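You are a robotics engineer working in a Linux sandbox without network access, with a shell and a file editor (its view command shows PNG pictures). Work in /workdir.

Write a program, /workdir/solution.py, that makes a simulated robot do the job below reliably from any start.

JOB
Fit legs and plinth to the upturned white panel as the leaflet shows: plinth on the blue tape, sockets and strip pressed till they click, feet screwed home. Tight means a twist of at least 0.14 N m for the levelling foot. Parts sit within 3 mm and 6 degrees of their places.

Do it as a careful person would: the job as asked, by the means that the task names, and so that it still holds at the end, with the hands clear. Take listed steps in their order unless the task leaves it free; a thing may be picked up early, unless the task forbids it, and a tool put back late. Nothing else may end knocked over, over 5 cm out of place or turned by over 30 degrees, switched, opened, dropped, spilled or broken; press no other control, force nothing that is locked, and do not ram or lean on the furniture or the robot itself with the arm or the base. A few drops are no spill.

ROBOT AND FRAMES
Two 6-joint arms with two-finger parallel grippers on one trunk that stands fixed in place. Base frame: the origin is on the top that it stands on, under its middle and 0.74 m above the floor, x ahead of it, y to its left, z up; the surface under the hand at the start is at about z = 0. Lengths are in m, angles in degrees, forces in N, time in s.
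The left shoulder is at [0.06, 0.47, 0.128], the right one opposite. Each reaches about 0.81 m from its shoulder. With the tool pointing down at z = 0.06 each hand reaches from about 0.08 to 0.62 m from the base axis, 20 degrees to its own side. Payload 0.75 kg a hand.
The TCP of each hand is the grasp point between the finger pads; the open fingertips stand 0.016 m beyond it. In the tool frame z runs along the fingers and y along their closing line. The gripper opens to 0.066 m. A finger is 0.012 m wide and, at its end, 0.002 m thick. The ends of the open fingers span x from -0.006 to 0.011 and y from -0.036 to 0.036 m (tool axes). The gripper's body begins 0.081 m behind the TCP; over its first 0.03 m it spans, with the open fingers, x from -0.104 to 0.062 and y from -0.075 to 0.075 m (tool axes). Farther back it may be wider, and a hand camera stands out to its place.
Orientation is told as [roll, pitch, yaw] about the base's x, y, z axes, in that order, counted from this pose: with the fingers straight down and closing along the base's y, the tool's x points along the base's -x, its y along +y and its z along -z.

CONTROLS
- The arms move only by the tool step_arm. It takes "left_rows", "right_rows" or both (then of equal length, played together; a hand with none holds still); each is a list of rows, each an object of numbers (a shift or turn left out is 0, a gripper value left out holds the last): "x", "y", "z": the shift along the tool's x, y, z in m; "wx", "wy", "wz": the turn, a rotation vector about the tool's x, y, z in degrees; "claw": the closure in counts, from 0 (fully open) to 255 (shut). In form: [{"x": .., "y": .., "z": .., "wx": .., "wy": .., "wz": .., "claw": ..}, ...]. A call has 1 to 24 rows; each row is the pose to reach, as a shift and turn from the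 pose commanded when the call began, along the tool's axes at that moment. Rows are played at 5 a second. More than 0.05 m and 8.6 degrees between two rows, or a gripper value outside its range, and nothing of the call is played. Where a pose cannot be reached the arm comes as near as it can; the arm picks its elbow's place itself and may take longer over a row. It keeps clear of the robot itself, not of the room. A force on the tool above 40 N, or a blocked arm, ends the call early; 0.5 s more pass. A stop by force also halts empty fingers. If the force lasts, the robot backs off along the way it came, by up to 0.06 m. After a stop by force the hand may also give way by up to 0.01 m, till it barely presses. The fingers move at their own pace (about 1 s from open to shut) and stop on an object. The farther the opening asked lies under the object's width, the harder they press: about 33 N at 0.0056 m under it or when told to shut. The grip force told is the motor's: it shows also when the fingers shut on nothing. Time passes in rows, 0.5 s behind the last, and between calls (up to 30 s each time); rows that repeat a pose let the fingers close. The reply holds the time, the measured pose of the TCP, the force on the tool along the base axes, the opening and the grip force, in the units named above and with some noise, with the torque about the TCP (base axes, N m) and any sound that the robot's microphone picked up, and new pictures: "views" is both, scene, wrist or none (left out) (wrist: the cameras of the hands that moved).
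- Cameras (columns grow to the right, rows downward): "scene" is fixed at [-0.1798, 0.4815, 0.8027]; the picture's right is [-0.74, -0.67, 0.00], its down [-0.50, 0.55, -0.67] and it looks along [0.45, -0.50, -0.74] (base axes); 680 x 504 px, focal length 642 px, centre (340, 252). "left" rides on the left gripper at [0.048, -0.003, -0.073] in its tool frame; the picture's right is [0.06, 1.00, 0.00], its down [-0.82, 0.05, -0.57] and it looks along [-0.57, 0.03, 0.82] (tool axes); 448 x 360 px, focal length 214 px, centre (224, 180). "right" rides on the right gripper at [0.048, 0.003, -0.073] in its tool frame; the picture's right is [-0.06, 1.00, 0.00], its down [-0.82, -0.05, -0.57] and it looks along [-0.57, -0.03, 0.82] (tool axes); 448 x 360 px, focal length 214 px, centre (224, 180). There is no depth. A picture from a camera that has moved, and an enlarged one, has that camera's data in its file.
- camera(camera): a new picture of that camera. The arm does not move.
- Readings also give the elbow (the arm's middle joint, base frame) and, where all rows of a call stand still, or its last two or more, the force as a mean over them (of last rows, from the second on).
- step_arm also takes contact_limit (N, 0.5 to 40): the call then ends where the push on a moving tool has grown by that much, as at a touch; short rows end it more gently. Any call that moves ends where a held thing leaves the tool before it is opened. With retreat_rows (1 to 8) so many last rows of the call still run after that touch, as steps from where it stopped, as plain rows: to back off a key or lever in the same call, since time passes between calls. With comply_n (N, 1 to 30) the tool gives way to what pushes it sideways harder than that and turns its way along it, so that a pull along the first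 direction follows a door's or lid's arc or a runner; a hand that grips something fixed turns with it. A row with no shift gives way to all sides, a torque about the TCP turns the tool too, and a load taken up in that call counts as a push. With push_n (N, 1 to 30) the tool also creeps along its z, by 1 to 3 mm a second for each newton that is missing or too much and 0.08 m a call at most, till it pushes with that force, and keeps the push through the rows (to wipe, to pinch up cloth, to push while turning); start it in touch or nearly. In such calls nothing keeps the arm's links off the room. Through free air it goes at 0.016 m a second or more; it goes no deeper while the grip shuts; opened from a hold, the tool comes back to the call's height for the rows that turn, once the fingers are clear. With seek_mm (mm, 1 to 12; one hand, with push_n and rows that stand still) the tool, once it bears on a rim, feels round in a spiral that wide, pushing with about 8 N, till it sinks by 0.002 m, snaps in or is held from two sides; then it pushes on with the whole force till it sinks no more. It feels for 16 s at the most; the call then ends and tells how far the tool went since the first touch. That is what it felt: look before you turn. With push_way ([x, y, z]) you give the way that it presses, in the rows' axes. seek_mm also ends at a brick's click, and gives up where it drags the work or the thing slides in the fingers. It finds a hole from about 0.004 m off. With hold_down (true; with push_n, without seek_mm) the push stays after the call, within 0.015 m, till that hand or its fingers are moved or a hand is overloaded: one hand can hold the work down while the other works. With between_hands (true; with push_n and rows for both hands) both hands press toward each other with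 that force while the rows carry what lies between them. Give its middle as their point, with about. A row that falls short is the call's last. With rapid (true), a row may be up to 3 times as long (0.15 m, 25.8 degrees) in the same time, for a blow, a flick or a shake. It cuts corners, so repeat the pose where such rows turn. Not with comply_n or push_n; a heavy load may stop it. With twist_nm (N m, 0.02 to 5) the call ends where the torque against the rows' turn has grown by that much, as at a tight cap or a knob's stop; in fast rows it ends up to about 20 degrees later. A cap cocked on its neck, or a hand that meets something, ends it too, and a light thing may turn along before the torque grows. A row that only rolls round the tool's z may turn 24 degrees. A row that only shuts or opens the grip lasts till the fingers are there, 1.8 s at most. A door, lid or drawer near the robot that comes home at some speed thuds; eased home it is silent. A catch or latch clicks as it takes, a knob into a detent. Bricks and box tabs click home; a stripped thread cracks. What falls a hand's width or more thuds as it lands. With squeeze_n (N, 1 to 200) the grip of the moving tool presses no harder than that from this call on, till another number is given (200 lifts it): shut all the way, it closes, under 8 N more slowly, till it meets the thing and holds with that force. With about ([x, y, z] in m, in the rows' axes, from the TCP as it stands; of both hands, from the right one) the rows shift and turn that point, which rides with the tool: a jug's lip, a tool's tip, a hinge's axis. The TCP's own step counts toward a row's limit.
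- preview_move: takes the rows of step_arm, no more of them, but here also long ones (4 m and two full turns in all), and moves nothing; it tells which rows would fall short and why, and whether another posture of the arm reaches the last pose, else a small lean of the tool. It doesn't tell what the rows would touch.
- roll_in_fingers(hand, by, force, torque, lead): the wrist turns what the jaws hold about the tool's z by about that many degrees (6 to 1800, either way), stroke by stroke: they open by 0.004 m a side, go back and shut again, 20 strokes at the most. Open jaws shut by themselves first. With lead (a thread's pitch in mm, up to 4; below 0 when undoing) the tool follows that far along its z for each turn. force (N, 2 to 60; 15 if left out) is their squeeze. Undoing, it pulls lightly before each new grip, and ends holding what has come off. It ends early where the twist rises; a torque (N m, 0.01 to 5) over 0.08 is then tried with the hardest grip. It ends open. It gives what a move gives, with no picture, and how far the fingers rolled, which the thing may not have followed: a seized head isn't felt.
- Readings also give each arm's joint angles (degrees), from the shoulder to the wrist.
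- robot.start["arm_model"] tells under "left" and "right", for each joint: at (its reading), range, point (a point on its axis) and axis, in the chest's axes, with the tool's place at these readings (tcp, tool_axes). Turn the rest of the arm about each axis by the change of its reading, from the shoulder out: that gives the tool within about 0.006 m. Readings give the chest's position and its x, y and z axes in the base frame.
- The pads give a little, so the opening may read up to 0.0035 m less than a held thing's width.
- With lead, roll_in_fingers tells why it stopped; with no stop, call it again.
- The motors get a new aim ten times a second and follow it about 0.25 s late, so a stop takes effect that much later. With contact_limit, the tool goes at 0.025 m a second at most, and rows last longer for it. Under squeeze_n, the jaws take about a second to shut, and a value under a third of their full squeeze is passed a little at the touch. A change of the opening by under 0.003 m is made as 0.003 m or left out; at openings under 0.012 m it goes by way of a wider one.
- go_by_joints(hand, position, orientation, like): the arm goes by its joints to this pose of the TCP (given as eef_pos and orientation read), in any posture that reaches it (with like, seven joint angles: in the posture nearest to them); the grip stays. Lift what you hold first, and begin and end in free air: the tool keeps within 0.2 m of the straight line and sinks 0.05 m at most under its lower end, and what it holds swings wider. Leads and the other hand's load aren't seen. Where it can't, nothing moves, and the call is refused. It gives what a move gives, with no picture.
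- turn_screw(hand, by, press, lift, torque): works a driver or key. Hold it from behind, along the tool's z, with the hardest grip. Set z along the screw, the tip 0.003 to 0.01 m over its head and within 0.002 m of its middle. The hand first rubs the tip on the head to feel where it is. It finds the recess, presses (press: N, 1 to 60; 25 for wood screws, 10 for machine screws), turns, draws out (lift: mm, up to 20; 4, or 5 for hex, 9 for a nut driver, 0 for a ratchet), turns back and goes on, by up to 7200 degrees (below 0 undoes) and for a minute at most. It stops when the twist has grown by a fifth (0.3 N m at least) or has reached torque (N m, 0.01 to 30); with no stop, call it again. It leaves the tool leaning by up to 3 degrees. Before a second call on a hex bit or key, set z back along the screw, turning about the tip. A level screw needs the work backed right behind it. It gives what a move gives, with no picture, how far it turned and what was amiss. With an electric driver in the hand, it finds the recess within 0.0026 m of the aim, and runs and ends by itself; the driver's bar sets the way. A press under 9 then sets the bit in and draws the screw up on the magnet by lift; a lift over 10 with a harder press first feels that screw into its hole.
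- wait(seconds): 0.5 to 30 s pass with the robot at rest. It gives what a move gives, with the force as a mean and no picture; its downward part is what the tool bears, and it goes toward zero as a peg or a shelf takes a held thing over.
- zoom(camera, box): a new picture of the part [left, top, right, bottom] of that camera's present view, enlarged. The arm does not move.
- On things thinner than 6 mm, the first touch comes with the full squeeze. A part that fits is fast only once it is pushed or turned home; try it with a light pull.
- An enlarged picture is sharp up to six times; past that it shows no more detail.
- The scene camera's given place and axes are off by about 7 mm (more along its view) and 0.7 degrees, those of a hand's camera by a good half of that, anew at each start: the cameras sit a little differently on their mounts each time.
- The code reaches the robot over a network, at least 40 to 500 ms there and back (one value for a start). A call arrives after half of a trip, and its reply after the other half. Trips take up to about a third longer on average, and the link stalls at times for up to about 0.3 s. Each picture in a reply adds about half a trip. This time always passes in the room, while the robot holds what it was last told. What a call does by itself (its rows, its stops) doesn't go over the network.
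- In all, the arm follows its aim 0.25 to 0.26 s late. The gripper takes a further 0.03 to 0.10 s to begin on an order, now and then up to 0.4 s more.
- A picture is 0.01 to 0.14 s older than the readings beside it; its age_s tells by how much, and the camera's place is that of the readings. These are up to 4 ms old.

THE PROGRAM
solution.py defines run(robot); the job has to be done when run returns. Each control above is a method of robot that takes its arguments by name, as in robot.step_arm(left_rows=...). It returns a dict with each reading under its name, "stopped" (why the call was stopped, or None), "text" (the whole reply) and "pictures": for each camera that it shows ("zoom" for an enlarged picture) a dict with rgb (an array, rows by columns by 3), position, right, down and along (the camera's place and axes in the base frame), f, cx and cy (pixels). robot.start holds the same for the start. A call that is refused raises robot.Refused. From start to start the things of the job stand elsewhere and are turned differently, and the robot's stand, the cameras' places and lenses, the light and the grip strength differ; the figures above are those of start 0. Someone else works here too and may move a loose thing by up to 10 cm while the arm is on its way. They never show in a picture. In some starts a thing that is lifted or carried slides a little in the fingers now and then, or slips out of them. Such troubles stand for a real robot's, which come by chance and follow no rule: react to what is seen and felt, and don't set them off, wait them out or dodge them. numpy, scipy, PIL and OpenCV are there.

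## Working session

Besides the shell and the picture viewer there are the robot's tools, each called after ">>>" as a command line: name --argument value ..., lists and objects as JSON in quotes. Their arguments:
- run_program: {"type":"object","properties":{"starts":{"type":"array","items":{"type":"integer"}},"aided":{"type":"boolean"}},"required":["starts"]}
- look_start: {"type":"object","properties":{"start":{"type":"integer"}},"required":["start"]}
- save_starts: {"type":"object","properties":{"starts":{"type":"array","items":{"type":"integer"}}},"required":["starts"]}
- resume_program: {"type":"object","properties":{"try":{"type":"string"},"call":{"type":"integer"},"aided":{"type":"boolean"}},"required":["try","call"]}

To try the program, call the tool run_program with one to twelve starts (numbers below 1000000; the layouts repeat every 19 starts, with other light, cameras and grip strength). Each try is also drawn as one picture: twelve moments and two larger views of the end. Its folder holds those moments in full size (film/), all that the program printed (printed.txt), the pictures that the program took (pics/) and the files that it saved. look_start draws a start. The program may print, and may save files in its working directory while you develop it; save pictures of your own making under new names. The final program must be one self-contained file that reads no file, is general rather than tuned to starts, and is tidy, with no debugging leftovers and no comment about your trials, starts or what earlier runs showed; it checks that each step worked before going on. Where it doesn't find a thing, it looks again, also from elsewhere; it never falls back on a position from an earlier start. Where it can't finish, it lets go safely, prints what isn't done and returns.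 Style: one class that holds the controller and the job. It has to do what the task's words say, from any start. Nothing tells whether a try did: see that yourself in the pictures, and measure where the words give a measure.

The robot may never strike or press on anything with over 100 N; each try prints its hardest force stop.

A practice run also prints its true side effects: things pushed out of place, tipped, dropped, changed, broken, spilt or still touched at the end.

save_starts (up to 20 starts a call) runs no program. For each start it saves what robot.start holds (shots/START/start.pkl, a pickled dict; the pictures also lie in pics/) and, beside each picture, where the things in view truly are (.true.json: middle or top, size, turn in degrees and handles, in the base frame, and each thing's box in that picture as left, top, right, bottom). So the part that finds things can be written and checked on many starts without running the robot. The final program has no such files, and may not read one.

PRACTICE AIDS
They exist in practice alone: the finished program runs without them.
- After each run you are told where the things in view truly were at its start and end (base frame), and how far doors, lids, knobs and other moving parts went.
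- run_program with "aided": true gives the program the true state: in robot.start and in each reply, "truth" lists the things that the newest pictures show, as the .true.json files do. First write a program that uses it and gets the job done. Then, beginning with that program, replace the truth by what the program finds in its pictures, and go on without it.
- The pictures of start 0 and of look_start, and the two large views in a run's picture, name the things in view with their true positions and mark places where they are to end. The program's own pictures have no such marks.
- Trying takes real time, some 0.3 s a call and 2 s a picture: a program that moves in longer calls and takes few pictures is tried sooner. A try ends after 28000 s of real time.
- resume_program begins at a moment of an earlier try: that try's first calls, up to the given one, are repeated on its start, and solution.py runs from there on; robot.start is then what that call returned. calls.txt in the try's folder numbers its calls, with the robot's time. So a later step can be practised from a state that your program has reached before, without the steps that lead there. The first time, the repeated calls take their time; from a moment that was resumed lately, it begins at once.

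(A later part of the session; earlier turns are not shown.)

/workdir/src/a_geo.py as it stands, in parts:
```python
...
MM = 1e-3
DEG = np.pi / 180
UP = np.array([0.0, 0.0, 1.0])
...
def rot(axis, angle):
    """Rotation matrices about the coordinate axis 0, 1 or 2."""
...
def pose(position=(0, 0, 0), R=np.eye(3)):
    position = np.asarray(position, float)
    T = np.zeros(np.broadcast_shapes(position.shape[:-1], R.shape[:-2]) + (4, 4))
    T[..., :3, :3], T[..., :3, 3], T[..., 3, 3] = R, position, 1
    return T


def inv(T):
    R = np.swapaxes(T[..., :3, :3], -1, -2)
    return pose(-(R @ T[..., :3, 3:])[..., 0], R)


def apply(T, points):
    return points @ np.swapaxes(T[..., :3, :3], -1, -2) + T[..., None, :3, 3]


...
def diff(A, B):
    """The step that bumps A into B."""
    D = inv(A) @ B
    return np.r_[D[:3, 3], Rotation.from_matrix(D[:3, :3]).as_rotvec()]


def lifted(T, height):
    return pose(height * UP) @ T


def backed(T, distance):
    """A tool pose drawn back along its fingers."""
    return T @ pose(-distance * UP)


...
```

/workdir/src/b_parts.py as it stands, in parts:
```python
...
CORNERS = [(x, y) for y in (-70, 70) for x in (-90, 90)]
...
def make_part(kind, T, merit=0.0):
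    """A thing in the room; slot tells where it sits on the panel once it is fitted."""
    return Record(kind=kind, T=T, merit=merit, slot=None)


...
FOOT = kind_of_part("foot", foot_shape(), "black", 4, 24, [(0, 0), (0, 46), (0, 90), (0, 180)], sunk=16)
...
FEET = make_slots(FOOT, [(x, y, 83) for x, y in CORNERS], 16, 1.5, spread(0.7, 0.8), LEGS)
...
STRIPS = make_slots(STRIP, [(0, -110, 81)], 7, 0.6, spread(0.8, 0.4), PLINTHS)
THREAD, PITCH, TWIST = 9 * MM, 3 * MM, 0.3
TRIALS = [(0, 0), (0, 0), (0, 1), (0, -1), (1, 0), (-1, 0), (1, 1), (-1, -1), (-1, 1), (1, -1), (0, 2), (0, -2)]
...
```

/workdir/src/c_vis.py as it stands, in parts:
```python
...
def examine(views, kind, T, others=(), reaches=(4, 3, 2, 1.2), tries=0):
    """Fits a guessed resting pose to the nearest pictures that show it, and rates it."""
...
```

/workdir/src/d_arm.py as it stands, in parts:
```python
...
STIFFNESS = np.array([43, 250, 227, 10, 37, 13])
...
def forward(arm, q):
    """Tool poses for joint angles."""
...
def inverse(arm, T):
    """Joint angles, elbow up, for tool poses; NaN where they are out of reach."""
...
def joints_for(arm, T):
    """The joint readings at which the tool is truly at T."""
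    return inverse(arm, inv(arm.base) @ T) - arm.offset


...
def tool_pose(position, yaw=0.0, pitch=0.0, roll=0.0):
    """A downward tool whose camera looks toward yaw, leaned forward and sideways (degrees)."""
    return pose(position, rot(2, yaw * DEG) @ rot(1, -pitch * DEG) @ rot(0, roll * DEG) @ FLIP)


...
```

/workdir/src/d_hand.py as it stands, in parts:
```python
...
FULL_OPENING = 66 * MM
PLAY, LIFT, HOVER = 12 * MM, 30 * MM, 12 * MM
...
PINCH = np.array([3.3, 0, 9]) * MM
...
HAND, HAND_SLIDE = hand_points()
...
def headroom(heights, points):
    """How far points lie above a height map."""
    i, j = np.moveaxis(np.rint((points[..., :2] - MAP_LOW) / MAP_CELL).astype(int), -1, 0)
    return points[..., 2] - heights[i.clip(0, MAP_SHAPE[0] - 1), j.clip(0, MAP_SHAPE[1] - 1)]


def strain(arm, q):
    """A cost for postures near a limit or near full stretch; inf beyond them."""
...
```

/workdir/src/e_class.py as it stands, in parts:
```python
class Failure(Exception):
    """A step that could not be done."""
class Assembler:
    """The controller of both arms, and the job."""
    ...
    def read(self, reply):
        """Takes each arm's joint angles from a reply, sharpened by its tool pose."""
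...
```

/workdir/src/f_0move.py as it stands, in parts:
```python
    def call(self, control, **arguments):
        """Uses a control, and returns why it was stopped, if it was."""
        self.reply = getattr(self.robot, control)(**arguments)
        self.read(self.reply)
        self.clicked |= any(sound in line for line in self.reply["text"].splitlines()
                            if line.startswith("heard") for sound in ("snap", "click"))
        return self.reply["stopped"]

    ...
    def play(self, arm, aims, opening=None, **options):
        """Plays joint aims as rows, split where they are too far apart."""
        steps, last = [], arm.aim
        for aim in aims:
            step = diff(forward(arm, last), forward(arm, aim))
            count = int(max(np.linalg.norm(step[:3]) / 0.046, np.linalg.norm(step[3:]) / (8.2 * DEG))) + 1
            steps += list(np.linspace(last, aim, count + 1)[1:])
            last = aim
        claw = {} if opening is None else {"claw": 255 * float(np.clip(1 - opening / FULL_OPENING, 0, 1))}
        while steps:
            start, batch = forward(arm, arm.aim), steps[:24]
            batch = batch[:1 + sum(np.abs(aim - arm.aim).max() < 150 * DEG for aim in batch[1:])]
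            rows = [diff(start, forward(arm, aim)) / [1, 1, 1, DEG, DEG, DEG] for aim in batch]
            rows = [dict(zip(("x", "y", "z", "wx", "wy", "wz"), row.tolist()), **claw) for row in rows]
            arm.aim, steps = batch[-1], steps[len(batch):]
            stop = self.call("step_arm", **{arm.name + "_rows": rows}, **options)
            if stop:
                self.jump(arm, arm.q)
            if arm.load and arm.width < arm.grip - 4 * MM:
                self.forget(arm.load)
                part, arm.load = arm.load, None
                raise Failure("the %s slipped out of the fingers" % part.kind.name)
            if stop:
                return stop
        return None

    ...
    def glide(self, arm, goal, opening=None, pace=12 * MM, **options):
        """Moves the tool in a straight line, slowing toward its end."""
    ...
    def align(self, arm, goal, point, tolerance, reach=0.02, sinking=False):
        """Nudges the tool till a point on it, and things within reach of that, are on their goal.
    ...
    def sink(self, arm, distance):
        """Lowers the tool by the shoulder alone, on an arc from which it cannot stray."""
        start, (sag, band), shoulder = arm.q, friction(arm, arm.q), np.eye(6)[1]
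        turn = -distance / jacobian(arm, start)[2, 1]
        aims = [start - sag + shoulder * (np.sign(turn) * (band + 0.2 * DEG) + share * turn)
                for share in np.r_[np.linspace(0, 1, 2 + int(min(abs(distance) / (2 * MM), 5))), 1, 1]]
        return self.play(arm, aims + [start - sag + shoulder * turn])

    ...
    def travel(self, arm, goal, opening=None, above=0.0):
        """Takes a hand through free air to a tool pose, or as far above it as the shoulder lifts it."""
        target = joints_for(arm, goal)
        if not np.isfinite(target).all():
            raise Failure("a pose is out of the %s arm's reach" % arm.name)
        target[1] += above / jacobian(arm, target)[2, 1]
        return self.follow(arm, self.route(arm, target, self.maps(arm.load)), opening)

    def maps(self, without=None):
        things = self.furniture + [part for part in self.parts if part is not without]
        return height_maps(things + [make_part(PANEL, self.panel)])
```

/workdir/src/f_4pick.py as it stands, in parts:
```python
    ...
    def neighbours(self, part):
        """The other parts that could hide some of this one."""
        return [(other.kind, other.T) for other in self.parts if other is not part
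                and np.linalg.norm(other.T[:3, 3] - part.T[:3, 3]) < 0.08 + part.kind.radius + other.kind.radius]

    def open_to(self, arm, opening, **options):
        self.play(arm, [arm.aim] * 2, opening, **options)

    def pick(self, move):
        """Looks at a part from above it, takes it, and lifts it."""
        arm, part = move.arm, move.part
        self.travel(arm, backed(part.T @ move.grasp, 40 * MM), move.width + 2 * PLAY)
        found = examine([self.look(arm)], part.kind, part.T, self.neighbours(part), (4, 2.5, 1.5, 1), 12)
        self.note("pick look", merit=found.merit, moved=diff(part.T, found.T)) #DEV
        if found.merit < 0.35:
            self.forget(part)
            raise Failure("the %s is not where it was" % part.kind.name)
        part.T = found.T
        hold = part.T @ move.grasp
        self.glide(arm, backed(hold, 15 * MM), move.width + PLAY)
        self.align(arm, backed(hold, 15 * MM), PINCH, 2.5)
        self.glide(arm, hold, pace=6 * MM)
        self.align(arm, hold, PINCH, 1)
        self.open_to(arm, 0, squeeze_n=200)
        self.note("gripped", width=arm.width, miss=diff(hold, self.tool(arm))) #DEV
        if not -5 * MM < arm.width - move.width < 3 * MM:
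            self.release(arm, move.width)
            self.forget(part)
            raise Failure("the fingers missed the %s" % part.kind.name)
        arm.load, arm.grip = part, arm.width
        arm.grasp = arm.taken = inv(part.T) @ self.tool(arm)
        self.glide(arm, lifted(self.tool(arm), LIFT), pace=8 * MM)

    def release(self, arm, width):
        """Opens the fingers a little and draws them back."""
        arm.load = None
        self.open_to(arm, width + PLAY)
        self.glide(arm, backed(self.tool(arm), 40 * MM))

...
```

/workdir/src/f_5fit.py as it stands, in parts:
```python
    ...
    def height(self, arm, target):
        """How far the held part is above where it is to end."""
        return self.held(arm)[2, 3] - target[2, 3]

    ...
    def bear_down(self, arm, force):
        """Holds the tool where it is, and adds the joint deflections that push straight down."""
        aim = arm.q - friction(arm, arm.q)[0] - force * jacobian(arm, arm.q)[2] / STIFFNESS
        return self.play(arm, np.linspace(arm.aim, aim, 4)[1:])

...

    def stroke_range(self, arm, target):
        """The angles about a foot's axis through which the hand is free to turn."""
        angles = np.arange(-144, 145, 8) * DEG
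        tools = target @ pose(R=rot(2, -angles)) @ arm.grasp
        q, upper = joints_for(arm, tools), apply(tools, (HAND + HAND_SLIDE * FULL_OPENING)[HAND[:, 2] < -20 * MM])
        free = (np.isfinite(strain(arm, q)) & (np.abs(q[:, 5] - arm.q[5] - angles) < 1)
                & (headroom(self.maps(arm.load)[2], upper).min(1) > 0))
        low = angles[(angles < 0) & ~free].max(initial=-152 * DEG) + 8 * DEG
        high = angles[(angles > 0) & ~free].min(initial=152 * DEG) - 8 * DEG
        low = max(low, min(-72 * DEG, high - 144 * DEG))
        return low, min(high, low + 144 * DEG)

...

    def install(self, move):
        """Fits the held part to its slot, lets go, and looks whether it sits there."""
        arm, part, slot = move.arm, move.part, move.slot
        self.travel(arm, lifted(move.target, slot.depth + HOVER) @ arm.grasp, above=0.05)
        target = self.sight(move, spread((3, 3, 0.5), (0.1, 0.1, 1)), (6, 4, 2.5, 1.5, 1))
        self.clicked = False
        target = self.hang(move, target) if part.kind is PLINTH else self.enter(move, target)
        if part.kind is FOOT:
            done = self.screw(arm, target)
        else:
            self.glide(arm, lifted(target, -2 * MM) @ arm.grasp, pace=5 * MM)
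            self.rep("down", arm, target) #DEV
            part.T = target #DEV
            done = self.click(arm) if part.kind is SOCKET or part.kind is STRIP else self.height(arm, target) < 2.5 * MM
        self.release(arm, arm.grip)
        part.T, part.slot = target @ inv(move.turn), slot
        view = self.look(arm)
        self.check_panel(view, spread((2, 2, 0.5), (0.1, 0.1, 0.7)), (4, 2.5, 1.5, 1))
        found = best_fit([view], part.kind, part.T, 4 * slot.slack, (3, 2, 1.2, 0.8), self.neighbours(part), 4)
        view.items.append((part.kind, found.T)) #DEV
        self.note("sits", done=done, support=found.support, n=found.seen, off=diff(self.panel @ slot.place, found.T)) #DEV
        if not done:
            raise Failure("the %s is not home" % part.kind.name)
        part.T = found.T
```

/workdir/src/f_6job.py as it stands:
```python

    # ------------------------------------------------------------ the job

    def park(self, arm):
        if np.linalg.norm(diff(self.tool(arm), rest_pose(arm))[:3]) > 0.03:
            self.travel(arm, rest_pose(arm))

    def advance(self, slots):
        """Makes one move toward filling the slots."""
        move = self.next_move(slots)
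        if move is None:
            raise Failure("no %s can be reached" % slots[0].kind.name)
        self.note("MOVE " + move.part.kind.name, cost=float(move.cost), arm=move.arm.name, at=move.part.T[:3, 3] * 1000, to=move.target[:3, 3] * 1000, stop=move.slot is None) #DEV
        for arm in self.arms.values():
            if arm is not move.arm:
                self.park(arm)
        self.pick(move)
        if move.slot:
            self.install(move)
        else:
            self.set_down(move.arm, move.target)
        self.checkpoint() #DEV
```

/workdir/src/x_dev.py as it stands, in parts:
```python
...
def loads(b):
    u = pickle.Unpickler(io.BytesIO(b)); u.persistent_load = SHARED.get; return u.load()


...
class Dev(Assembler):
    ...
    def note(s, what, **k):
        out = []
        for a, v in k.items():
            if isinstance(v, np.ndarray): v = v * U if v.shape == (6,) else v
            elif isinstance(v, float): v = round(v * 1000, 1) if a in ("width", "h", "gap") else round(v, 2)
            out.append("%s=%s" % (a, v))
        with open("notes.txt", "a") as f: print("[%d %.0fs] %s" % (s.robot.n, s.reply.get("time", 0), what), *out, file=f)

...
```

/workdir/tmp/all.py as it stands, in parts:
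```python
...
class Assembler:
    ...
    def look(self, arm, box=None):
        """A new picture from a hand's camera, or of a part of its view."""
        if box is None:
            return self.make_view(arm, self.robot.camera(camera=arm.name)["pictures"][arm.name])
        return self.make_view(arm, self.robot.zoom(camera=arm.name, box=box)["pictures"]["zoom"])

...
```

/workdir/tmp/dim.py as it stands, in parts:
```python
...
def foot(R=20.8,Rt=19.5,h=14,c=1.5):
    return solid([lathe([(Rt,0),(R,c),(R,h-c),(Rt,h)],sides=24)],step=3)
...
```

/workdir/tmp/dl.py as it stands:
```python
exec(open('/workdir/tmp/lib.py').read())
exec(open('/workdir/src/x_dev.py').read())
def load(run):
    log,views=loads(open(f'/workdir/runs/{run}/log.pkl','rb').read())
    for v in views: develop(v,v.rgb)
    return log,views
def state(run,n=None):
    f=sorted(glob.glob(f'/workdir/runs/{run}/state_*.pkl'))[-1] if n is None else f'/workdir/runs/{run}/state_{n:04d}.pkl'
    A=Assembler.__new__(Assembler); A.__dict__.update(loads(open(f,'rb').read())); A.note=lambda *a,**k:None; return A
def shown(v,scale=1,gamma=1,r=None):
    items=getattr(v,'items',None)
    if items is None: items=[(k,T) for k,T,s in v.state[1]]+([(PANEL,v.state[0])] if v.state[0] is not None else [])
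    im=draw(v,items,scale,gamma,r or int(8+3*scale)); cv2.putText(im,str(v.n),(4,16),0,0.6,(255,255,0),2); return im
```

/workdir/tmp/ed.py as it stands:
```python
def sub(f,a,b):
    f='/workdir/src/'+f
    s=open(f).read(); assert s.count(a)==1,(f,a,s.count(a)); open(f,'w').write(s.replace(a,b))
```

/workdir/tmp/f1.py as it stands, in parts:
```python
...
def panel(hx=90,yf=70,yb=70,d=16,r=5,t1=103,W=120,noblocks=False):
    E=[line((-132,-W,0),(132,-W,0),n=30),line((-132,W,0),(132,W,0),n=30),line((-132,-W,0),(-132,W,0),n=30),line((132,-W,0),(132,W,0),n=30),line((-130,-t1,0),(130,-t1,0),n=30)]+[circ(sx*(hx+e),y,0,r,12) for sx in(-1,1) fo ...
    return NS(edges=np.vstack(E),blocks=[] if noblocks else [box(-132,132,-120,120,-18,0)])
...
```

```bash
cd /workdir && export OMP_NUM_THREADS=1 OPENBLAS_NUM_THREADS=1; tail -22 runs/021_start1/notes.txt | cut -c1-200; tail -3 runs/021_start1/calls.txt | cut -c1-1200; cat tmp/lib.py | head -60; cat > tmp/t1.py <<'E'
exec(open('tmp/dl.py').read())
log,views=loads(open('/workdir/runs/021_start1/log.pkl','rb').read())
for n,c,k,r,a in log[-6:]:
    print(n,c,a['left'][0]/DEG,a['left'][1]/DEG)
E
python3 tmp/t1.py
```

```text
[488 957s] hover at=[-0.  -0.2 23.3 -0.7  0.1 -0.4] F=[ 2.4 -3.   0.5] width=40.2
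[489 960s] sunk at=[ 0.8  1.5  9.8  0.9  0.3 -0.2] F=[-0.3 -0.4 -1.4] width=40.2
[491 964s] turned 72 lag -0.08 at=[  1.1   0.8   9.    0.1  -0.1 -72. ] F=[-6.8  5.2 -3.1] width=40.6
[497 977s] turned 216 lag -0.35 at=[  0.4   0.8   9.8  -0.2  -0.6 -72. ] F=[ 2.8 -2.7  2.6] width=40.6
[503 991s] turned 360 lag -0.29 at=[  2.8   0.1   6.5   0.1  -0.7 -71.9] F=[ 6.5 -5.2  1.2] width=40.6
[509 1005s] turned 504 lag -0.05 at=[  0.9   0.7   6.5   0.1  -0.3 -72. ] F=[-0.2 -1.2 -1.2] width=40.6
[515 1019s] turned 648 lag -0.42 at=[  2.1   1.    6.4  -0.   -0.9 -72.1] F=[-0.1  1.7 -1. ] width=40.6
[521 1033s] turned 792 lag -0.11 at=[  1.    0.6   4.   -0.1  -0.2 -71.9] F=[ 4.3 -3.6  3.1] width=40.6
[527 1047s] turned 936 lag -0.17 at=[  1.1   0.7   3.7  -0.   -0.5 -72. ] F=[-3.1  1.6 -2.4] width=40.2
[533 1061s] turned 1080 lag -0.17 at=[  3.1   0.5   0.1   0.2  -0.5 -71.9] F=[ 2.5 -2.4 -0.2] width=41.0
[539 1076s] step_arm stop=stopped in row 8 (left hand): the held thing left the tool; the commanded pose is now the measured one text=['stopped in row 8 (left hand): the held thing left the tool; the 
[540 1077s] turned 1224 lag 0.02 at=[ 16.1   3.3   0.4   0.8  -1.  -70.9] F=[ 0.9  1.1 -0.5] width=0.0
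[546 1092s] step_arm stop=stopped in row 6 (left hand): the held thing left the tool; the commanded pose is now the measured one text=['stopped in row 6 (left hand): the held thing left the tool; the 
[547 1093s] turned 1368 lag 0.20 at=[ 13.1   3.7  -4.4   1.2  -0.4 -68.5] F=[-4.3  4.3 -1.9] width=0.0
[553 1108s] step_arm stop=stopped in row 6 (left hand): the held thing left the tool; the commanded pose is now the measured one text=['stopped in row 6 (left hand): the held thing left the tool; the 
[554 1108s] turned 1512 lag 0.23 at=[ 12.7   2.9  -4.8   1.   -0.2 -68.3] F=[-6.9  5.8 -3.4] width=0.0
[560 1123s] step_arm stop=stopped in row 4 (left hand): the held thing left the tool; the commanded pose is now the measured one text=['stopped in row 4 (left hand): the held thing left the tool; the 
[561 1124s] turned 1656 lag 0.11 at=[  9.3   3.7  -4.9   1.1  -0.2 -55.2] F=[-0.6  1.5 -0.9] width=0.0
[566 1137s] step_arm stop=stopped in row 13 (left hand): the held thing left the tool; the commanded pose is now the measured one text=['stopped in row 13 (left hand): the held thing left the tool; th
[567 1138s] turned 1800 lag 0.19 at=[  7.5   3.7  -4.3   1.   -0.  -20.8] F=[-2.2  1.8 -1.4] width=0.0
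[572 1151s] step_arm stop=stopped in row 7 (left hand): the held thing left the tool; the commanded pose is now the measured one text=['stopped in row 7 (left hand): the held thing left the tool; the 
[573 1152s] turned 1944 lag -0.01 at=[-3.7  1.6  3.2 -0.   0.9 23.1] F=[-0.5 -0.9 -0.4] width=0.0
572 1151.4 s step_arm
573 1152.2 s go_by_joints
574 1153.8 s step_arm
import sys,pickle,glob,json,time,os
from PIL import Image
open('/workdir/tmp/all.py','w').write(''.join(open(f).read() for f in sorted(glob.glob('/workdir/src/[a-f]_*.py')))); exec(compile(open('/workdir/tmp/all.py').read(),'/workdir/tmp/all.py','exec'))
np.set_printoptions(precision=2,suppress=True,linewidth=180)
def campose(p): return pose(p['position'],Rotation.from_matrix(np.c_[p['right'],p['down'],p['along']]).as_matrix())
def mkview(p,T=None):
    v=Record(T=campose(p) if T is None else T,f=p['f'],centre=np.array([p['cx'],p['cy']])-0.5,rgb=p['rgb'],smooth=cv2.GaussianBlur(p['rgb'].astype(np.float32),(0,0),0.7),clear=np.pad(np.ones((p['rgb'].shape[0]-6,p['rgb'].shape[1]-6),np.uint8),3)); develop(v,p['rgb']); return v
def loadpic(path):
    p=json.load(open(path[:-4]+'.json')); p['rgb']=np.array(Image.open(path).convert('RGB')); return p
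def toolpose(r,h): return pose(r[h+'_eef_pos'],Rotation.from_euler('xyz',r[h+'_orientation'],degrees=True).as_matrix()@np.diag([-1.,1,-1]))
def draw(v,items,scale=2,gamma=1.0,r=12):
    im=cv2.resize((255*(getattr(v,'rgb',v.smooth)/255.)**gamma).astype(np.uint8),None,fx=scale,fy=scale,interpolation=cv2.INTER_CUBIC)
    for k,(shape,T) in enumerate(items):
        m=find_edges(v,shape,T,0.001,[it for j,it in enumerate(items) if j!=k])
        if m is None: continue
        for q in project(v,apply(T,m.points))[0]:
            cv2.circle(im,tuple(((q+0.5)*scale*16-8).astype(int)),r,(0,255,0),-1,cv2.LINE_AA,4)
    return im
def tile(ims,cols,out='tmp/a.png'):
    ims=list(ims)
    while len(ims)%cols: ims.append(0*ims[0])
    Image.fromarray(np.vstack([np.hstack(ims[i:i+cols]) for i in range(0,len(ims),cols)])).save(out)

def survey(k,run='013'):
    st,sc,log=pickle.load(open(f'runs/{run}_start{k}/log.pkl','rb')); A=Assembler(Record(start=st)); views=[]
    for h,r,c in log: A.read(r); views.append(A.make_view(A.arms[h],c['pictures'][h]))
    truth={}
    for t in [t for x in [st,sc]+[c for h,r,c in log] for t in (x.get('truth') or [])]:
        if 'centre' in t: truth[(t['name'],tuple(np.round(t['centre'],2)))]=t
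    return A,views,list(truth.values())
569 step_arm [-66.5  37.4  62.3  35.5  75.8 -91. ] [-66.   37.4  61.2  35.9  76.4 -91.6]
570 step_arm [-66.5  37.5  62.   35.5  76.  -91.4] [-65.8  36.1  61.6  36.1  76.1 -91.5]
571 step_arm [-66.4  37.5  62.   35.8  75.8 -91.6] [-65.8  36.1  61.6  36.1  76.1 -91.5]
572 step_arm [-58.3  20.5  90.3  22.1  35.6 -42.5] [-44.5  23.4  85.3 -35.8  44.3  55.5]
573 go_by_joints [-58.3  20.5  90.3  21.7  35.8 -42.5] [-58.3  18.9  90.   22.1  35.5 -42.5]
574 step_arm [-58.3  20.5  90.3  21.9  35.8 -42.6] [-58.3  18.9  90.   22.1  35.5 -42.5]
```

```bash
cd /workdir && export OMP_NUM_THREADS=1 OPENBLAS_NUM_THREADS=1; ls shots | tr '\n' ' '; cat > tmp/t2.py <<'E'
exec(open('tmp/lib.py').read())
for k in range(19):
    st=pickle.load(open(f'shots/{k}/start.pkl','rb')); A=Assembler(Record(start=st))
    tr=json.load(open(glob.glob(f'shots/{k}/pics/*scene.true.json')[0]))
    tr=tr if isinstance(tr,list) else tr.get('things',tr)
    p=[t for t in tr if 'panel' in t['name']][0]
    if k==0: print(p)
    yaw=[v for a,v in p.items() if 'turn' in a or 'yaw' in a][0]
    P=pose(np.r_[p['centre'][:2],0.018],rot(2,yaw*DEG))
    out=[]
    for x,y in CORNERS:
        c=apply(P,np.array([[x,y,83+11-9]])*MM)[0]
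        best=[]
        for arm in A.arms.values():
            d=np.arctan2(*(c-arm.shoulder)[1::-1])/DEG
            q=inverse(arm,tool_pose(c+[0,0,0.027],d))
            best.append((q[2]-arm.bend)/DEG)
        out.append(np.nanmax(best+[-1]))
    print(k,np.round(P[:2,3]*1000),round(yaw),np.round(out))
E
python3 tmp/t2.py
```

```text
0 1 10 11 12 13 14 15 16 17 18 2 3 4 5 6 7 8 9 {'name': 'slim unit floor panel', 'centre': [0.298, 0.009, 0.009], 'size': [0.264, 0.24, 0.018], 'yaw': -90.0, 'tilt': 0, 'foot_top_z': [0.0, 0.018], 'box': [246, 194, 442, 371]}
0 [298.   9.] -90 [83. 78. 61. 56.]
1 [309. -52.] -177 [22. 61. 57. 90.]
2 [358.  10.] 90 [38. 45. 71. 75.]
3 [327. -40.] -84 [66. 87. 43. 58.]
4 [352. -47.] -90 [61. 85. 22. 57.]
5 [321. -32.] -92 [70. 85. 40. 63.]
6 [346. -28.] 93 [52. 38. 81. 67.]
7 [338. -39.] -94 [66. 85. 28. 62.]
8 [330. -30.] -90 [69. 84. 40. 59.]
9 [324. -37.] -94 [68. 86. 35. 65.]
10 [291.  16.] -96 [86. 76. 60. 59.]
11 [279. -20.] 175 [41. 76. 62. 83.]
12 [277. -27.] -90 [76. 89. 55. 70.]
13 [323. -39.] -92 [68. 87. 36. 64.]
14 [338. -26.] -91 [69. 82. 38. 56.]
15 [352. -19.] 177 [-1. 67. 39. 76.]
16 [330. -30.] -90 [69. 84. 40. 59.]
17 [348. -88.] -92 [48. 93. -1. 69.]
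18 [348. -21.] -90 [69. 79. 37. 52.]
```

```bash
cd /workdir && export OMP_NUM_THREADS=1 OPENBLAS_NUM_THREADS=1; cat > tmp/e1.py <<'E'
exec(open('tmp/ed.py').read())
s=open('src/f_0move.py').read()
a=s.index('        """Plays joint aims as rows, split'); b=s.index('            stop = self.call("step_arm"')
s=s[:a]+'''        """Plays joint aims as rows, halving the steps that are too long for one."""
        claw = {} if opening is None else {"claw": 255 * float(np.clip(1 - opening / FULL_OPENING, 0, 1))}
        aims = list(aims)
        while aims:
            start, last, rows = forward(arm, arm.aim), np.zeros(6), []
            while aims and len(rows) < 24 and np.linalg.norm(last[3:]) < 150:
                row = diff(start, forward(arm, aims[0])) / [1, 1, 1, DEG, DEG, DEG]
                if np.linalg.norm((row - last)[:3]) > 0.048 or np.linalg.norm((row - last)[3:]) > 8.4:
                    aims.insert(0, (arm.aim + aims[0]) / 2)
                else:
                    arm.aim, last = aims.pop(0), row
                    rows.append(dict(zip(("x", "y", "z", "wx", "wy", "wz"), row.tolist()), **claw))
'''+s[b:]
open('src/f_0move.py','w').write(s)

s=open('src/f_4pick.py').read()
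a=s.index('    def pick(self, move):'); b=s.index('        self.open_to(arm, 0, squeeze_n=200)')
s=s[:a]+'''    def reach_for(self, move):
        """Looks at a part from above it, and brings the open fingers round it."""
        arm, part = move.arm, move.part
        for other in self.arms.values():
            if other is not arm:
                self.park(other)
        self.travel(arm, backed(part.T @ move.grasp, 40 * MM), move.width + 2 * PLAY)
        found = examine([self.look(arm)], part.kind, part.T, self.neighbours(part), (4, 2.5, 1.5, 1), 12)
        self.note("pick look", merit=found.merit, moved=diff(part.T, found.T)) #DEV
        if found.merit < 0.35:
            raise Failure("the %s is not where it was" % part.kind.name)
        part.T = found.T
        hold = part.T @ move.grasp
        self.glide(arm, backed(hold, 15 * MM), move.width + PLAY)
        self.align(arm, backed(hold, 15 * MM), PINCH, 2.5)
        self.glide(arm, hold, pace=6 * MM)
        self.align(arm, hold, PINCH, 1)

    def pick(self, move):
        """Takes a part and lifts it."""
        arm, part = move.arm, move.part
        self.reach_for(move)
'''+s[b:]
s=s.replace('miss=diff(hold, self.tool(arm))','miss=diff(part.T @ move.grasp, self.tool(arm))')
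open('src/f_4pick.py','w').write(s)

s=open('src/f_5fit.py').read()
a=s.index('    def stroke_range('); b=s.index('    def install(')
s=s[:a]+'''    def turning_move(self, foot):
        """The most upright grasp on a foot, at the start of the longest stroke that the wrist is free to roll."""
        head, heights = foot.T[:3, 3] + 10 * MM * UP, self.maps(foot)[2]
        upper = (HAND + HAND_SLIDE * FULL_OPENING)[HAND[:, 2] < -20 * MM]
        arms = sorted(self.arms.values(), key=lambda arm: np.linalg.norm(head - arm.shoulder))
        for lean, arm, span in product(range(0, 19, 3), arms, (144, 72, 40)):
            heading = np.arctan2(*(head - arm.shoulder)[1::-1]) / DEG
            tool = backed(tool_pose(head, heading, lean), 9 * MM)
            for middle in sorted(range(-120, 121, 10), key=abs) if lean * span < 700 else ():
                tools = tool @ pose(R=rot(2, (middle + np.linspace(-span, span, 15) / 2) * DEG))
                q = joints_for(arm, np.array([tools, backed(tools, 40 * MM)]))
                if (strain(arm, q) < 1.5).all() and headroom(heights, apply(tools, upper)).min() > 0:
                    return Record(arm=arm, part=foot, grasp=inv(foot.T) @ tools[0], width=FOOT.widths[0],
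                                  stroke=span * DEG)
        raise Failure("there is no room to turn a foot")

    def roll(self, arm, angle, opening, **options):
        """Sets the fingers, and then turns the last joint alone to an angle."""
        angles = np.linspace(arm.aim[5], angle, int(abs(angle - arm.aim[5]) / (8 * DEG)) + 2)
        self.play(arm, [np.r_[arm.aim[:5], a] for a in np.r_[angles[0], angles]], opening, **options)

    def tighten(self, arm, end):
        """Bears on a foot, so that the panel stays, and turns it on in small steps till it holds the twist."""
        self.open_to(arm, 0, squeeze_n=200)
        self.bear_down(arm, 15)
        twists = []
        while arm.q[5] < end and len(twists) < 6 and max(twists, default=0) < TWIST:
            self.play(arm, [np.r_[arm.aim[:5], arm.q[5] + 1.5 * TWIST / STIFFNESS[5]]] * 2)
            twist = (arm.aim - arm.q)[5] * STIFFNESS[5]
            twists = twists + [twist] if twist > 0.7 * TWIST else []
            self.note("tighten", q=float(arm.q[5] / DEG), twist=twist, M=self.reply[arm.name + "_torque"][2], F=arm.force, width=arm.width) #DEV
        self.bear_down(arm, 0)
        return len(twists) > 0

    def screw(self, foot):
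        """Runs a foot down in a grip so light that it would slip at the seat, and then tightens it."""
        move = self.turning_move(foot)
        self.note("turning", arm=move.arm.name, stroke=move.stroke / DEG, lean=float(np.arccos(-(foot.T @ move.grasp)[2, 2].clip(-1, 1)) / DEG)) #DEV
        self.reach_for(move)
        arm, tight = move.arm, False
        start, level, running = arm.aim[5], self.tool(arm)[2, 3], FREE_TURNS * 2 * np.pi
        for _ in range(int((FREE_TURNS + 1.2) * 2 * np.pi / move.stroke) + 1):
            turn = min(running, move.stroke)
            self.roll(arm, start + turn, 0, squeeze_n=8)
            self.note("turned", left=(running - turn) / DEG, lag=float((arm.aim - arm.q)[5] / DEG), F=arm.force, width=arm.width, z=float(self.tool(arm)[2, 3] - level) * 1000) #DEV
            if abs(arm.width - move.width) > 4 * MM:
                break
            running, level = running - turn, level - PITCH * turn / (2 * np.pi)
            tight = running == 0 and self.tighten(arm, start + move.stroke)
            if tight:
                break
            self.roll(arm, start, move.width + PLAY)
            if self.tool(arm)[2, 3] > level + 1.5 * MM:
                self.sink(arm, self.tool(arm)[2, 3] - level + MM)
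        self.release(arm, move.width)
        return arm, tight

'''+s[b:]
s=s.replace('''        if part.kind is FOOT:
            done = self.screw(arm, target)
        else:
''','''        if part.kind is FOOT:
            self.sink(arm, self.height(arm, target) - THREAD)
        else:
''').replace('''        part.T, part.slot = target @ inv(move.turn), slot
        view''','''        part.T, part.slot = target @ inv(move.turn), slot
        if part.kind is FOOT:
            part.T = lifted(part.T, THREAD)
            arm, done = self.screw(part)
            part.T = target @ inv(move.turn)
        view''')
open('src/f_5fit.py','w').write(s)
sub('b_parts.py','THREAD, PITCH, TWIST = 9 * MM, 3 * MM, 0.3','THREAD, PITCH, FREE_TURNS, TWIST = 9 * MM, 3 * MM, 2.88, 0.28')
sub('f_6job.py','''        for arm in self.arms.values():
            if arm is not move.arm:
                self.park(arm)
''','')
E
python3 tmp/e1.py && python3 mk.py runs/021_start4/state_0299.pkl && cat > tmp/t3.py <<'E'
exec(open('tmp/dl.py').read())
A=state('021_start4',299)
for slot in FEET:
    f=make_part(FOOT,lifted(A.panel@slot.place,THREAD)); t=time.time(); m=A.turning_move(f); print(m.arm.name,m.stroke/DEG,joints_for(m.arm,f.T@m.grasp)/DEG,time.time()-t)
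E
python3 tmp/t3.py
```

```text
left 144.0 [-63.8  26.5  71.3   3.2  82.9 -72.6] 0.03750443458557129
right 144.0 [ 56.6   8.7  97.6   1.7  72.4 -69.3] 0.02774333953857422
left 144.0 [-51.2  45.2  38.9   3.3  93.8 -72.7] 0.04950881004333496
right 144.0 [ 42.4  25.8  72.2   1.7  80.8 -69.2] 0.029142141342163086
```

>>> resume_program --try "021_start4" --call 299 --aided true

```text
start 4: the program ran to its end; ended at 1426 s after 411 calls; force stops 1, the hardest at 40 N; side effects: none; picture: runs/022_start4/film.png
truly, at the start (base frame, m): slim unit floor panel middle [0.352, -0.047, 0.009], turned -90.0 degrees; square leg middle [0.312, 0.174, 0.06], turned -83.0 degrees; square leg middle [0.313, -0.239, 0.06], turned -90.0 degrees; square leg middle [0.301, 0.257, 0.06], turned -83.0 degrees; square leg middle [0.313, -0.323, 0.06], turned -90.0 degrees; red plinth collar middle [0.457, -0.239, 0.031], turned -90.0 degrees; red plinth collar middle [0.456, -0.323, 0.031], turned -90.0 degrees; notched green plinth middle [0.348, -0.413, 0.066], turned 0.0 degrees; vent grille middle [0.45, 0.233, 0.045], turned -83.0 degrees; leg socket middle [0.242, 0.165, 0.031], turned -83.0 degrees; levelling foot middle [0.381, 0.182, 0.021], turned -83.0 degrees; levelling foot middle [0.383, -0.239, 0.021], turned -90.0 degrees; leg socket middle [0.232, 0.248, 0.031], turned -83.0 degrees; levelling foot middle [0.371, 0.266, 0.021], turned -83.0 degrees; leg socket middle [0.174, -0.264, 0.019], turned 11.0 degrees; levelling foot middle [0.383, -0.323, 0.021], turned -90.0 degrees
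truly, at the end (base frame, m): slim unit floor panel middle [0.348, -0.049, 0.009], turned -91.0 degrees; square leg middle [0.28, 0.042, 0.064], turned -91.0 degrees; square leg middle [0.277, -0.138, 0.064], turned -91.0 degrees; square leg middle [0.42, 0.04, 0.064], turned -92.0 degrees; square leg middle [0.416, -0.141, 0.064], turned -2.0 degrees; red plinth collar middle [0.27, -0.138, 0.055], turned -91.0 degrees; notched green plinth middle [0.242, -0.047, 0.062], turned -91.0 degrees; vent grille middle [0.239, -0.047, 0.083], turned -91.0 degrees; leg socket middle [0.28, 0.042, 0.027], turned -91.0 degrees; levelling foot middle [0.28, 0.042, 0.101], turned -98.0 degrees; leg socket middle [0.276, -0.138, 0.027], turned -91.0 degrees; leg socket middle [0.42, 0.04, 0.027], turned -91.0 degrees; levelling foot middle [0.42, 0.04, 0.101], turned -81.0 degrees; leg socket middle [0.416, -0.14, 0.027], turned -92.0 degrees; levelling foot middle [0.277, -0.138, 0.101], turned -79.0 degrees; plinth sealing strip middle [0.238, -0.031, 0.107], turned -91.0 degrees
Traceback (most recent call last):
  File "solution.py", line 1581, in run
    experiment(s)
    ~~~~~~~~~~^^^
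  File "solution.py", line 1594, in experiment
    s.advance(slots)
    ~~~~~~~~~^^^^^^^
  File "solution.py", line 1495, in advance
    self.install(move)
    ~~~~~~~~~~~~^^^^^^
  File "solution.py", line 1478, in install
    raise Failure("the %s is not home" % part.kind.name)
<run_path>.Failure: the strip is not home
```

```bash
cd /workdir; cut -c1-200 runs/022_start4/notes.txt | awk '/tighten/{n++; if (prev!="") p2=prev; prev=$0; next} {if (n) {print "  ... " n " tighten steps"; print p2; print prev; n=0; prev=""}; print}' | grep -v -E "checkpoint|grasp firm|align|gripped" | head -150
```

```text
[299 553s] MOVE foot cost=0.42 arm=right at=[ 380.5 -243.7   21.8] to=[ 414.5 -145.2  101. ] stop=False
[301 561s] pick look merit=0.67 moved=[-0.4 -0.1  0.5 -0.  -0.  -0.4]
[307 572s] panel support=0.73 n=109 off=[ 0.2 -0.2 -0.   0.  -0.   0. ]
[307 572s] host support=0.75 n=47 off=[-0.2  0.3 -0.1 -0.2 -0.1  0. ]
[309 576s] panel support=0.86 n=67 off=[-0.1 -0.1  0.1  0.   0.  -0. ]
[309 576s] host support=0.0 n=0 off=[-0.2  0.3 -0.1 -0.2 -0.1  0. ]
[310 578s] hover at=[ 0.3  0.1 16.  -0.  -0.1  3. ] F=[2.7 3.  0.7] width=39.4
[311 579s] sunk at=[-0.8 -0.1 10.5 -0.4  0.8  2.9] F=[-2.4 -1.8 -2.9] width=39.4
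[314 585s] turning arm=right stroke=144.0 lean=0.0
[316 588s] pick look merit=0.76 moved=[ 0.1  0.3  0.2  0.  -0.  -1.2]
[319 598s] turned left=892.8 lag=0.49 F=[-3.9 -2.1  0.4] width=40.7 z=0.17
[322 611s] turned left=748.8 lag=0.71 F=[ 1.3  2.3 -0.2] width=40.7 z=-3.53
[324 622s] turned left=604.8 lag=0.67 F=[4.2 3.5 1.8] width=41.0 z=-1.03
[326 634s] turned left=460.8 lag=0.58 F=[-2.7 -1.2  0. ] width=40.7 z=0.8
[329 646s] turned left=316.8 lag=0.48 F=[4.8 5.6 1.8] width=40.9 z=-2.05
[331 658s] turned left=172.8 lag=0.49 F=[-3.7 -2.2 -0.4] width=40.9 z=-0.6
[334 671s] turned left=28.8 lag=0.47 F=[ 1.1  2.2 -2. ] width=40.9 z=-1.32
[336 679s] turned left=0.0 lag=0.45 F=[3.4 4.1 0.8] width=40.7 z=-1.02
  ... 38 tighten steps
[375 724s] tighten q=6.82 twist=0.26 M=0.25 F=[-1.9 -0.5 10.5] width=40.1
[376 725s] tighten q=7.33 twist=0.3 M=0.24 F=[-1.7 -0.7  9.7] width=40.1
[380 730s] panel support=0.91 n=71 off=[-0.   0.3  0.1  0.  -0.  -0.1]
[380 730s] sits done=True support=0.6 n=113 off=[ 0.2 -0.1  0.5  0.1 -0.2 -0.1]
[380 730s] MOVE foot cost=0.7 arm=left at=[382.  177.4  21.4] to=[279.1  38.2 101. ] stop=False
[383 740s] pick look merit=0.77 moved=[ 0.   0.1  0.3  0.   0.  -4.2]
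[389 752s] panel support=0.75 n=301 off=[ 0.6  0.1  0.2 -0.   0.   0.2]
[389 752s] host support=0.85 n=64 off=[-0.2  0.7 -0.1 -0.4 -0.1 -0. ]
[391 755s] panel support=0.86 n=235 off=[-0.7  0.   0.2 -0.   0.  -0. ]
[391 755s] host support=0.94 n=4 off=[ 0.1  0.4 -0.1 -0.2  0.1 -0.1]
[393 759s] hover at=[-0.3  0.2 22.2  0.  -0.2 -0.6] F=[-1.3  3.  -1.8] width=39.8
[394 762s] sunk at=[-0.8 -0.   9.8  0.7  1.1 -0.5] F=[ 0.9  0.5 -1.3] width=39.8
[397 767s] turning arm=left stroke=144.0 lean=0.0
[399 770s] pick look merit=0.69 moved=[-0.4  0.2  0.4  0.  -0.  -2. ]
[402 781s] turned left=892.8 lag=0.77 F=[-1.4  3.2  0.7] width=40.7 z=-0.01
[405 794s] turned left=748.8 lag=0.65 F=[ 0.9 -1.3 -0.1] width=40.9 z=-1.96
[407 805s] turned left=604.8 lag=0.57 F=[-1.   0.8  0.1] width=40.5 z=-0.34
[409 816s] turned left=460.8 lag=0.65 F=[-1.7  3.   0. ] width=40.3 z=0.84
[412 829s] turned left=316.8 lag=0.55 F=[ 1.4 -5.4  1.1] width=40.7 z=-1.92
[414 840s] turned left=172.8 lag=0.94 F=[ 0.5 -1.8  0.2] width=40.9 z=-0.48
[416 852s] turned left=28.8 lag=0.47 F=[-0.4 -0.1  0.3] width=40.1 z=1.58
[419 862s] turned left=0.0 lag=0.62 F=[-3.4  3.6  0.9] width=40.7 z=-0.99
  ... 32 tighten steps
[452 900s] tighten q=-1.2 twist=0.25 M=0.23 F=[ 1.   1.5 10. ] width=40.3
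[453 902s] tighten q=-0.44 twist=0.25 M=0.22 F=[2.3 1.3 9.5] width=40.3
[457 907s] panel support=0.9 n=242 off=[-0.   0.1  0.2 -0.   0.  -0.1]
[457 907s] sits done=True support=0.71 n=127 off=[ 0.3  0.1  0.2 -0.   0.2 -0.4]
[457 907s] MOVE foot cost=0.87 arm=right at=[ 379.6 -327.8   22.4] to=[ 274.6 -141.7  101. ] stop=False
[460 916s] pick look merit=0.78 moved=[-0.   0.2 -0.4 -0.   0.  -0.2]
[467 929s] panel support=0.81 n=325 off=[ 0.2 -0.4  0.3  0.  -0.  -0. ]
[467 929s] host support=0.84 n=51 off=[ 0.1  0.7 -0.2 -0.4  0.  -0.2]
[469 933s] panel support=0.86 n=188 off=[-0.1 -0.   0.2  0.  -0.  -0. ]
[469 933s] host support=0.0 n=0 off=[ 0.1  0.7 -0.2 -0.4  0.  -0.2]
[470 935s] hover at=[-0.3  0.2 21.5  0.3  0.   0.6] F=[-1.5 -0.5 -1.9] width=39.4
[471 938s] sunk at=[-0.4 -0.5 11.5 -1.1  0.8  0.6] F=[ 0.3  0.  -0.7] width=39.4
[474 943s] turning arm=right stroke=144.0 lean=0.0
[476 946s] pick look merit=0.71 moved=[ 0.3 -0.2  0.3  0.   0.   2.4]
[479 957s] turned left=892.8 lag=0.6 F=[-1.9 -3.2  0.1] width=40.3 z=0.14
[481 968s] turned left=748.8 lag=0.27 F=[1.4 3.7 0.3] width=40.1 z=1.01
[484 981s] turned left=604.8 lag=0.48 F=[ 1.9  4.1 -0.8] width=40.5 z=-1.32
[486 992s] turned left=460.8 lag=0.38 F=[-1.   1.3  0.2] width=40.3 z=0.96
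[489 1004s] turned left=316.8 lag=0.38 F=[1.1 2.5 0.1] width=40.7 z=-1.18
[491 1016s] turned left=172.8 lag=0.37 F=[0.1 0.4 0.4] width=40.1 z=0.89
[494 1028s] turned left=28.8 lag=0.36 F=[1.2 3.3 0.3] width=40.9 z=-2.55
[496 1036s] turned left=0.0 lag=0.48 F=[0.7 2.9 1.4] width=40.7 z=-0.66
  ... 38 tighten steps
[535 1082s] tighten q=3.62 twist=0.25 M=0.25 F=[-2.9  0.4 11.2] width=39.8
[536 1083s] tighten q=4.32 twist=0.26 M=0.27 F=[-0.2  3.3 13.4] width=39.8
[540 1088s] panel support=0.87 n=194 off=[ 0.1 -0.2  0.3  0.  -0.  -0.1]
[540 1088s] sits done=True support=0.65 n=118 off=[-0.2  0.1  0.4  0.1  0.1 -0.3]
[540 1088s] MOVE foot cost=1.17 arm=left at=[372.1 260.5  22.1] to=[418.7  34.3 101. ] stop=False
[543 1096s] pick look merit=0.73 moved=[-0.3  0.5  0.4  0.  -0.  -5.9]
[551 1110s] panel support=0.76 n=178 off=[ 0.   0.8 -0.   0.  -0.  -0. ]
[551 1110s] host support=0.89 n=89 off=[-0.3  0.2 -0.  -0.1 -0.1  0.6]
[553 1114s] panel support=0.79 n=101 off=[-0.1 -0.1 -0.   0.  -0.   0. ]
[553 1114s] host support=0.96 n=36 off=[-0.2  0.1 -0.  -0.1 -0.   0.6]
[555 1117s] hover at=[ 0.3 -0.3 17.1 -0.1  0.  -0.4] F=[-4.2  6.  -4. ] width=39.2
[556 1119s] sunk at=[-0.  -0.4 12.3  0.2  0.6 -0.5] F=[-1.9  2.9 -2. ] width=39.2
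[559 1124s] turning arm=left stroke=144.0 lean=3.0
[561 1128s] pick look merit=0.72 moved=[0.4 0.2 0.4 0.  0.  0.6]
[568 1144s] turned left=892.8 lag=0.63 F=[-3.6  2.6  0. ] width=39.8 z=0.42
[571 1157s] turned left=748.8 lag=0.52 F=[-0.7  0.9 -0.1] width=40.9 z=-4.85
[573 1168s] turned left=604.8 lag=0.57 F=[ 4.5 -7.7  4.5] width=40.0 z=-0.41
[575 1179s] turned left=460.8 lag=0.57 F=[ 4.5 -6.2  2.7] width=39.8 z=2.58
[577 1190s] turned left=316.8 lag=0.39 F=[-2.  -0.1  1. ] width=39.4 z=3.27
[580 1203s] turned left=172.8 lag=0.58 F=[-1.7  0.7  0.3] width=40.0 z=-0.08
[583 1216s] turned left=28.8 lag=0.49 F=[-7.3  8.6 -3.5] width=40.0 z=2.95
[585 1224s] turned left=0.0 lag=0.51 F=[-6.2  7.5  0.8] width=40.0 z=2.25
  ... 38 tighten steps
[624 1270s] tighten q=5.2 twist=0.23 M=0.23 F=[-3.2  4.3  7.4] width=39.2
[625 1271s] tighten q=5.96 twist=0.25 M=0.25 F=[-5.3  8.9  5.4] width=39.2
[629 1276s] panel support=0.84 n=184 off=[-0.   0.1  0.1  0.  -0.  -0.1]
[629 1276s] sits done=True support=0.66 n=123 off=[ 0.1  0.1  0.  -0.5  0.2  0.7]
[629 1276s] MOVE plinth cost=2.27 arm=right at=[ 343.6 -421.4   21.9] to=[237.1 -50.6  18. ] stop=False
[632 1284s] pick look merit=0.97 moved=[ 0.7  0.4 -0.3 -0.1 -0.1  0. ]
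[640 1300s] panel support=1.0 n=4 off=[ 0.1 -0.3 -0.  -0.   0.  -0. ]
[642 1304s] panel support=0.0 n=0 off=[0. 0. 0. 0. 0. 0.]
[644 1308s] hang at=[ 0.2 -2.4 31.3  0.  -0.3  0. ] F=[-1.9 -1.8 -3.9] width=15.5
[645 1310s] hang at=[-0.1  1.3 32.2  0.   0.1  0.1] F=[-0.8 -5.1 -3.2] width=15.5
[646 1313s] hang at=[ 2.1  0.6  8.3 -0.1 -0.4  0.1] F=[-2.5 -4.  -3.3] width=15.5
[647 1315s] down at=[-0.3 -0.1 -0.7  0.  -0.2  0.1] F=[2.  3.3 3.6] width=15.5
[650 1318s] panel support=0.63 n=9 off=[-0.   0.2  0.   0.   0.   0. ]
[650 1318s] sits done=True support=0.86 n=117 off=[-0.3  0.3 -0.2 -0.3 -0.   0.1]
[650 1318s] MOVE grille cost=1.68 arm=left at=[453.2 227.1  18.9] to=[237.  -50.6  60. ] stop=False
[654 1330s] pick look merit=0.92 moved=[ 0.6  1.6  0.1 -0.  -0.2  1.3]
[660 1342s] panel support=0.79 n=126 off=[ 0.7 -0.3 -0.1 -0.   0.   0.2]
[660 1342s] host support=0.8 n=1 off=[-0.3  0.9 -0.2 -0.4 -0.   0.1]
[662 1346s] panel support=0.71 n=62 off=[ 0.1  0.1 -0.1 -0.   0.  -0. ]
[662 1346s] host support=0.45 n=9 off=[-0.4  1.  -0.2 -0.4 -0.   0.1]
[670 1357s] hover at=[-0.1  0.2 49.9  0.1  0.2 -0.1] F=[-3.3  7.6 -3.8] width=14.9
[671 1360s] sunk at=[ 0.5  0.4 41.   0.6 -0.9 -0.1] F=[ 2.3 -7.2  0.4] width=14.9
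[672 1363s] down at=[-0.2  0.1 -2.2  0.1 -0.2 -0.1] F=[-2.1  5.4 -2.4] width=14.9
[675 1367s] panel support=0.7 n=42 off=[ 0.   0.2 -0.2 -0.   0.  -0.2]
[675 1367s] sits done=True support=0.83 n=115 off=[ 0.2  1.5 -0.2  0.4 -0.5  0. ]
[675 1367s] MOVE strip cost=1.92 arm=left at=[336.2 351.2  33.9] to=[237.  -51.4  99. ] stop=False
[678 1374s] pick look merit=0.97 moved=[ 0.9  0.3 -0.7  0.  -0.   0. ]
[686 1391s] panel support=0.78 n=118 off=[ 0.5 -0.1 -0.1 -0.   0.   0.4]
[686 1391s] host support=0.0 n=0 off=[-0.4  1.  -0.2 -0.4 -0.   0.1]
[688 1395s] panel support=0.75 n=24 off=[-0.  0.  0. -0.  0. -0.]
[688 1395s] host support=0.0 n=0 off=[-0.4  1.  -0.2 -0.4 -0.   0.1]
[696 1406s] hover at=[ 0.2  0.1  5.8 -0.7 -0.  -0.3] F=[-3.3  7.4 -3.2] width=20.2
[697 1408s] sunk at=[ 0.  -0.2  1.4 -1.   0.7 -0.3] F=[-0.3 -0.5  0.5] width=20.2
[698 1410s] down at=[ 0.1 -0.3 -0.2  0.1 -0.2 -0.2] F=[ 1.7 -4.3  1.3] width=20.2
[699 1411s] press 12 at=[-0.8 -0.8 -0.2 -0.2 -0.  -0.2] F=[ 0.1 -2.3  8.9] width=20.2
[700 1413s] press 16 at=[-2.2 -1.7 -0.3 -0.5  0.3 -0.2] F=[ 0.  -1.6 12.1] width=20.2
[701 1414s] press 20 at=[-2.5 -1.9 -0.4 -0.5  0.2 -0.2] F=[  5.1 -15.6  21.1] width=20.2
[702 1415s] press 24 at=[-4.4 -2.  -0.7 -0.7  0.2 -0.1] F=[  5.3 -14.5  23.4] width=20.2
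[703 1417s] press 28 at=[-5.3 -2.5 -1.  -1.   0.1 -0. ] F=[  7.1 -19.2  27.2] width=20.2
[704 1418s] press 32 at=[-6.7 -3.1 -2.  -1.1  0.2 -0. ] F=[  6.6 -18.   32. ] width=20.2
[705 1419s] step_arm stop=stopped in row 3 (left hand): the force on the tool passed its limit at 40 N (the readings are from after the stop); the commanded pose is now the measured one text=['stops s
[706 1420s] go_by_joints stop=None text=['stops so far: 1, the hardest at 40 N']
[706 1420s] press 36 at=[-7.1 -3.1 -2.2 -1.2  0.1  0. ] F=[-0.8  4.5 -1.5] width=20.2
[707 1422s] step_arm stop=None text=['stops so far: 1, the hardest at 40 N']
[708 1423s] step_arm stop=None text=['stops so far: 1, the hardest at 40 N']
[709 1425s] step_arm stop=None text=['stops so far: 1, the hardest at 40 N']
[710 1425s] panel support=0.71 n=43 off=[-1.2 -0.5 -0.1 -0.   0.  -0.2]
[710 1425s] sits done=False support=0.82 n=162 off=[-1.1  0.7 -1.5  0.2  0.6 -0.1]
```

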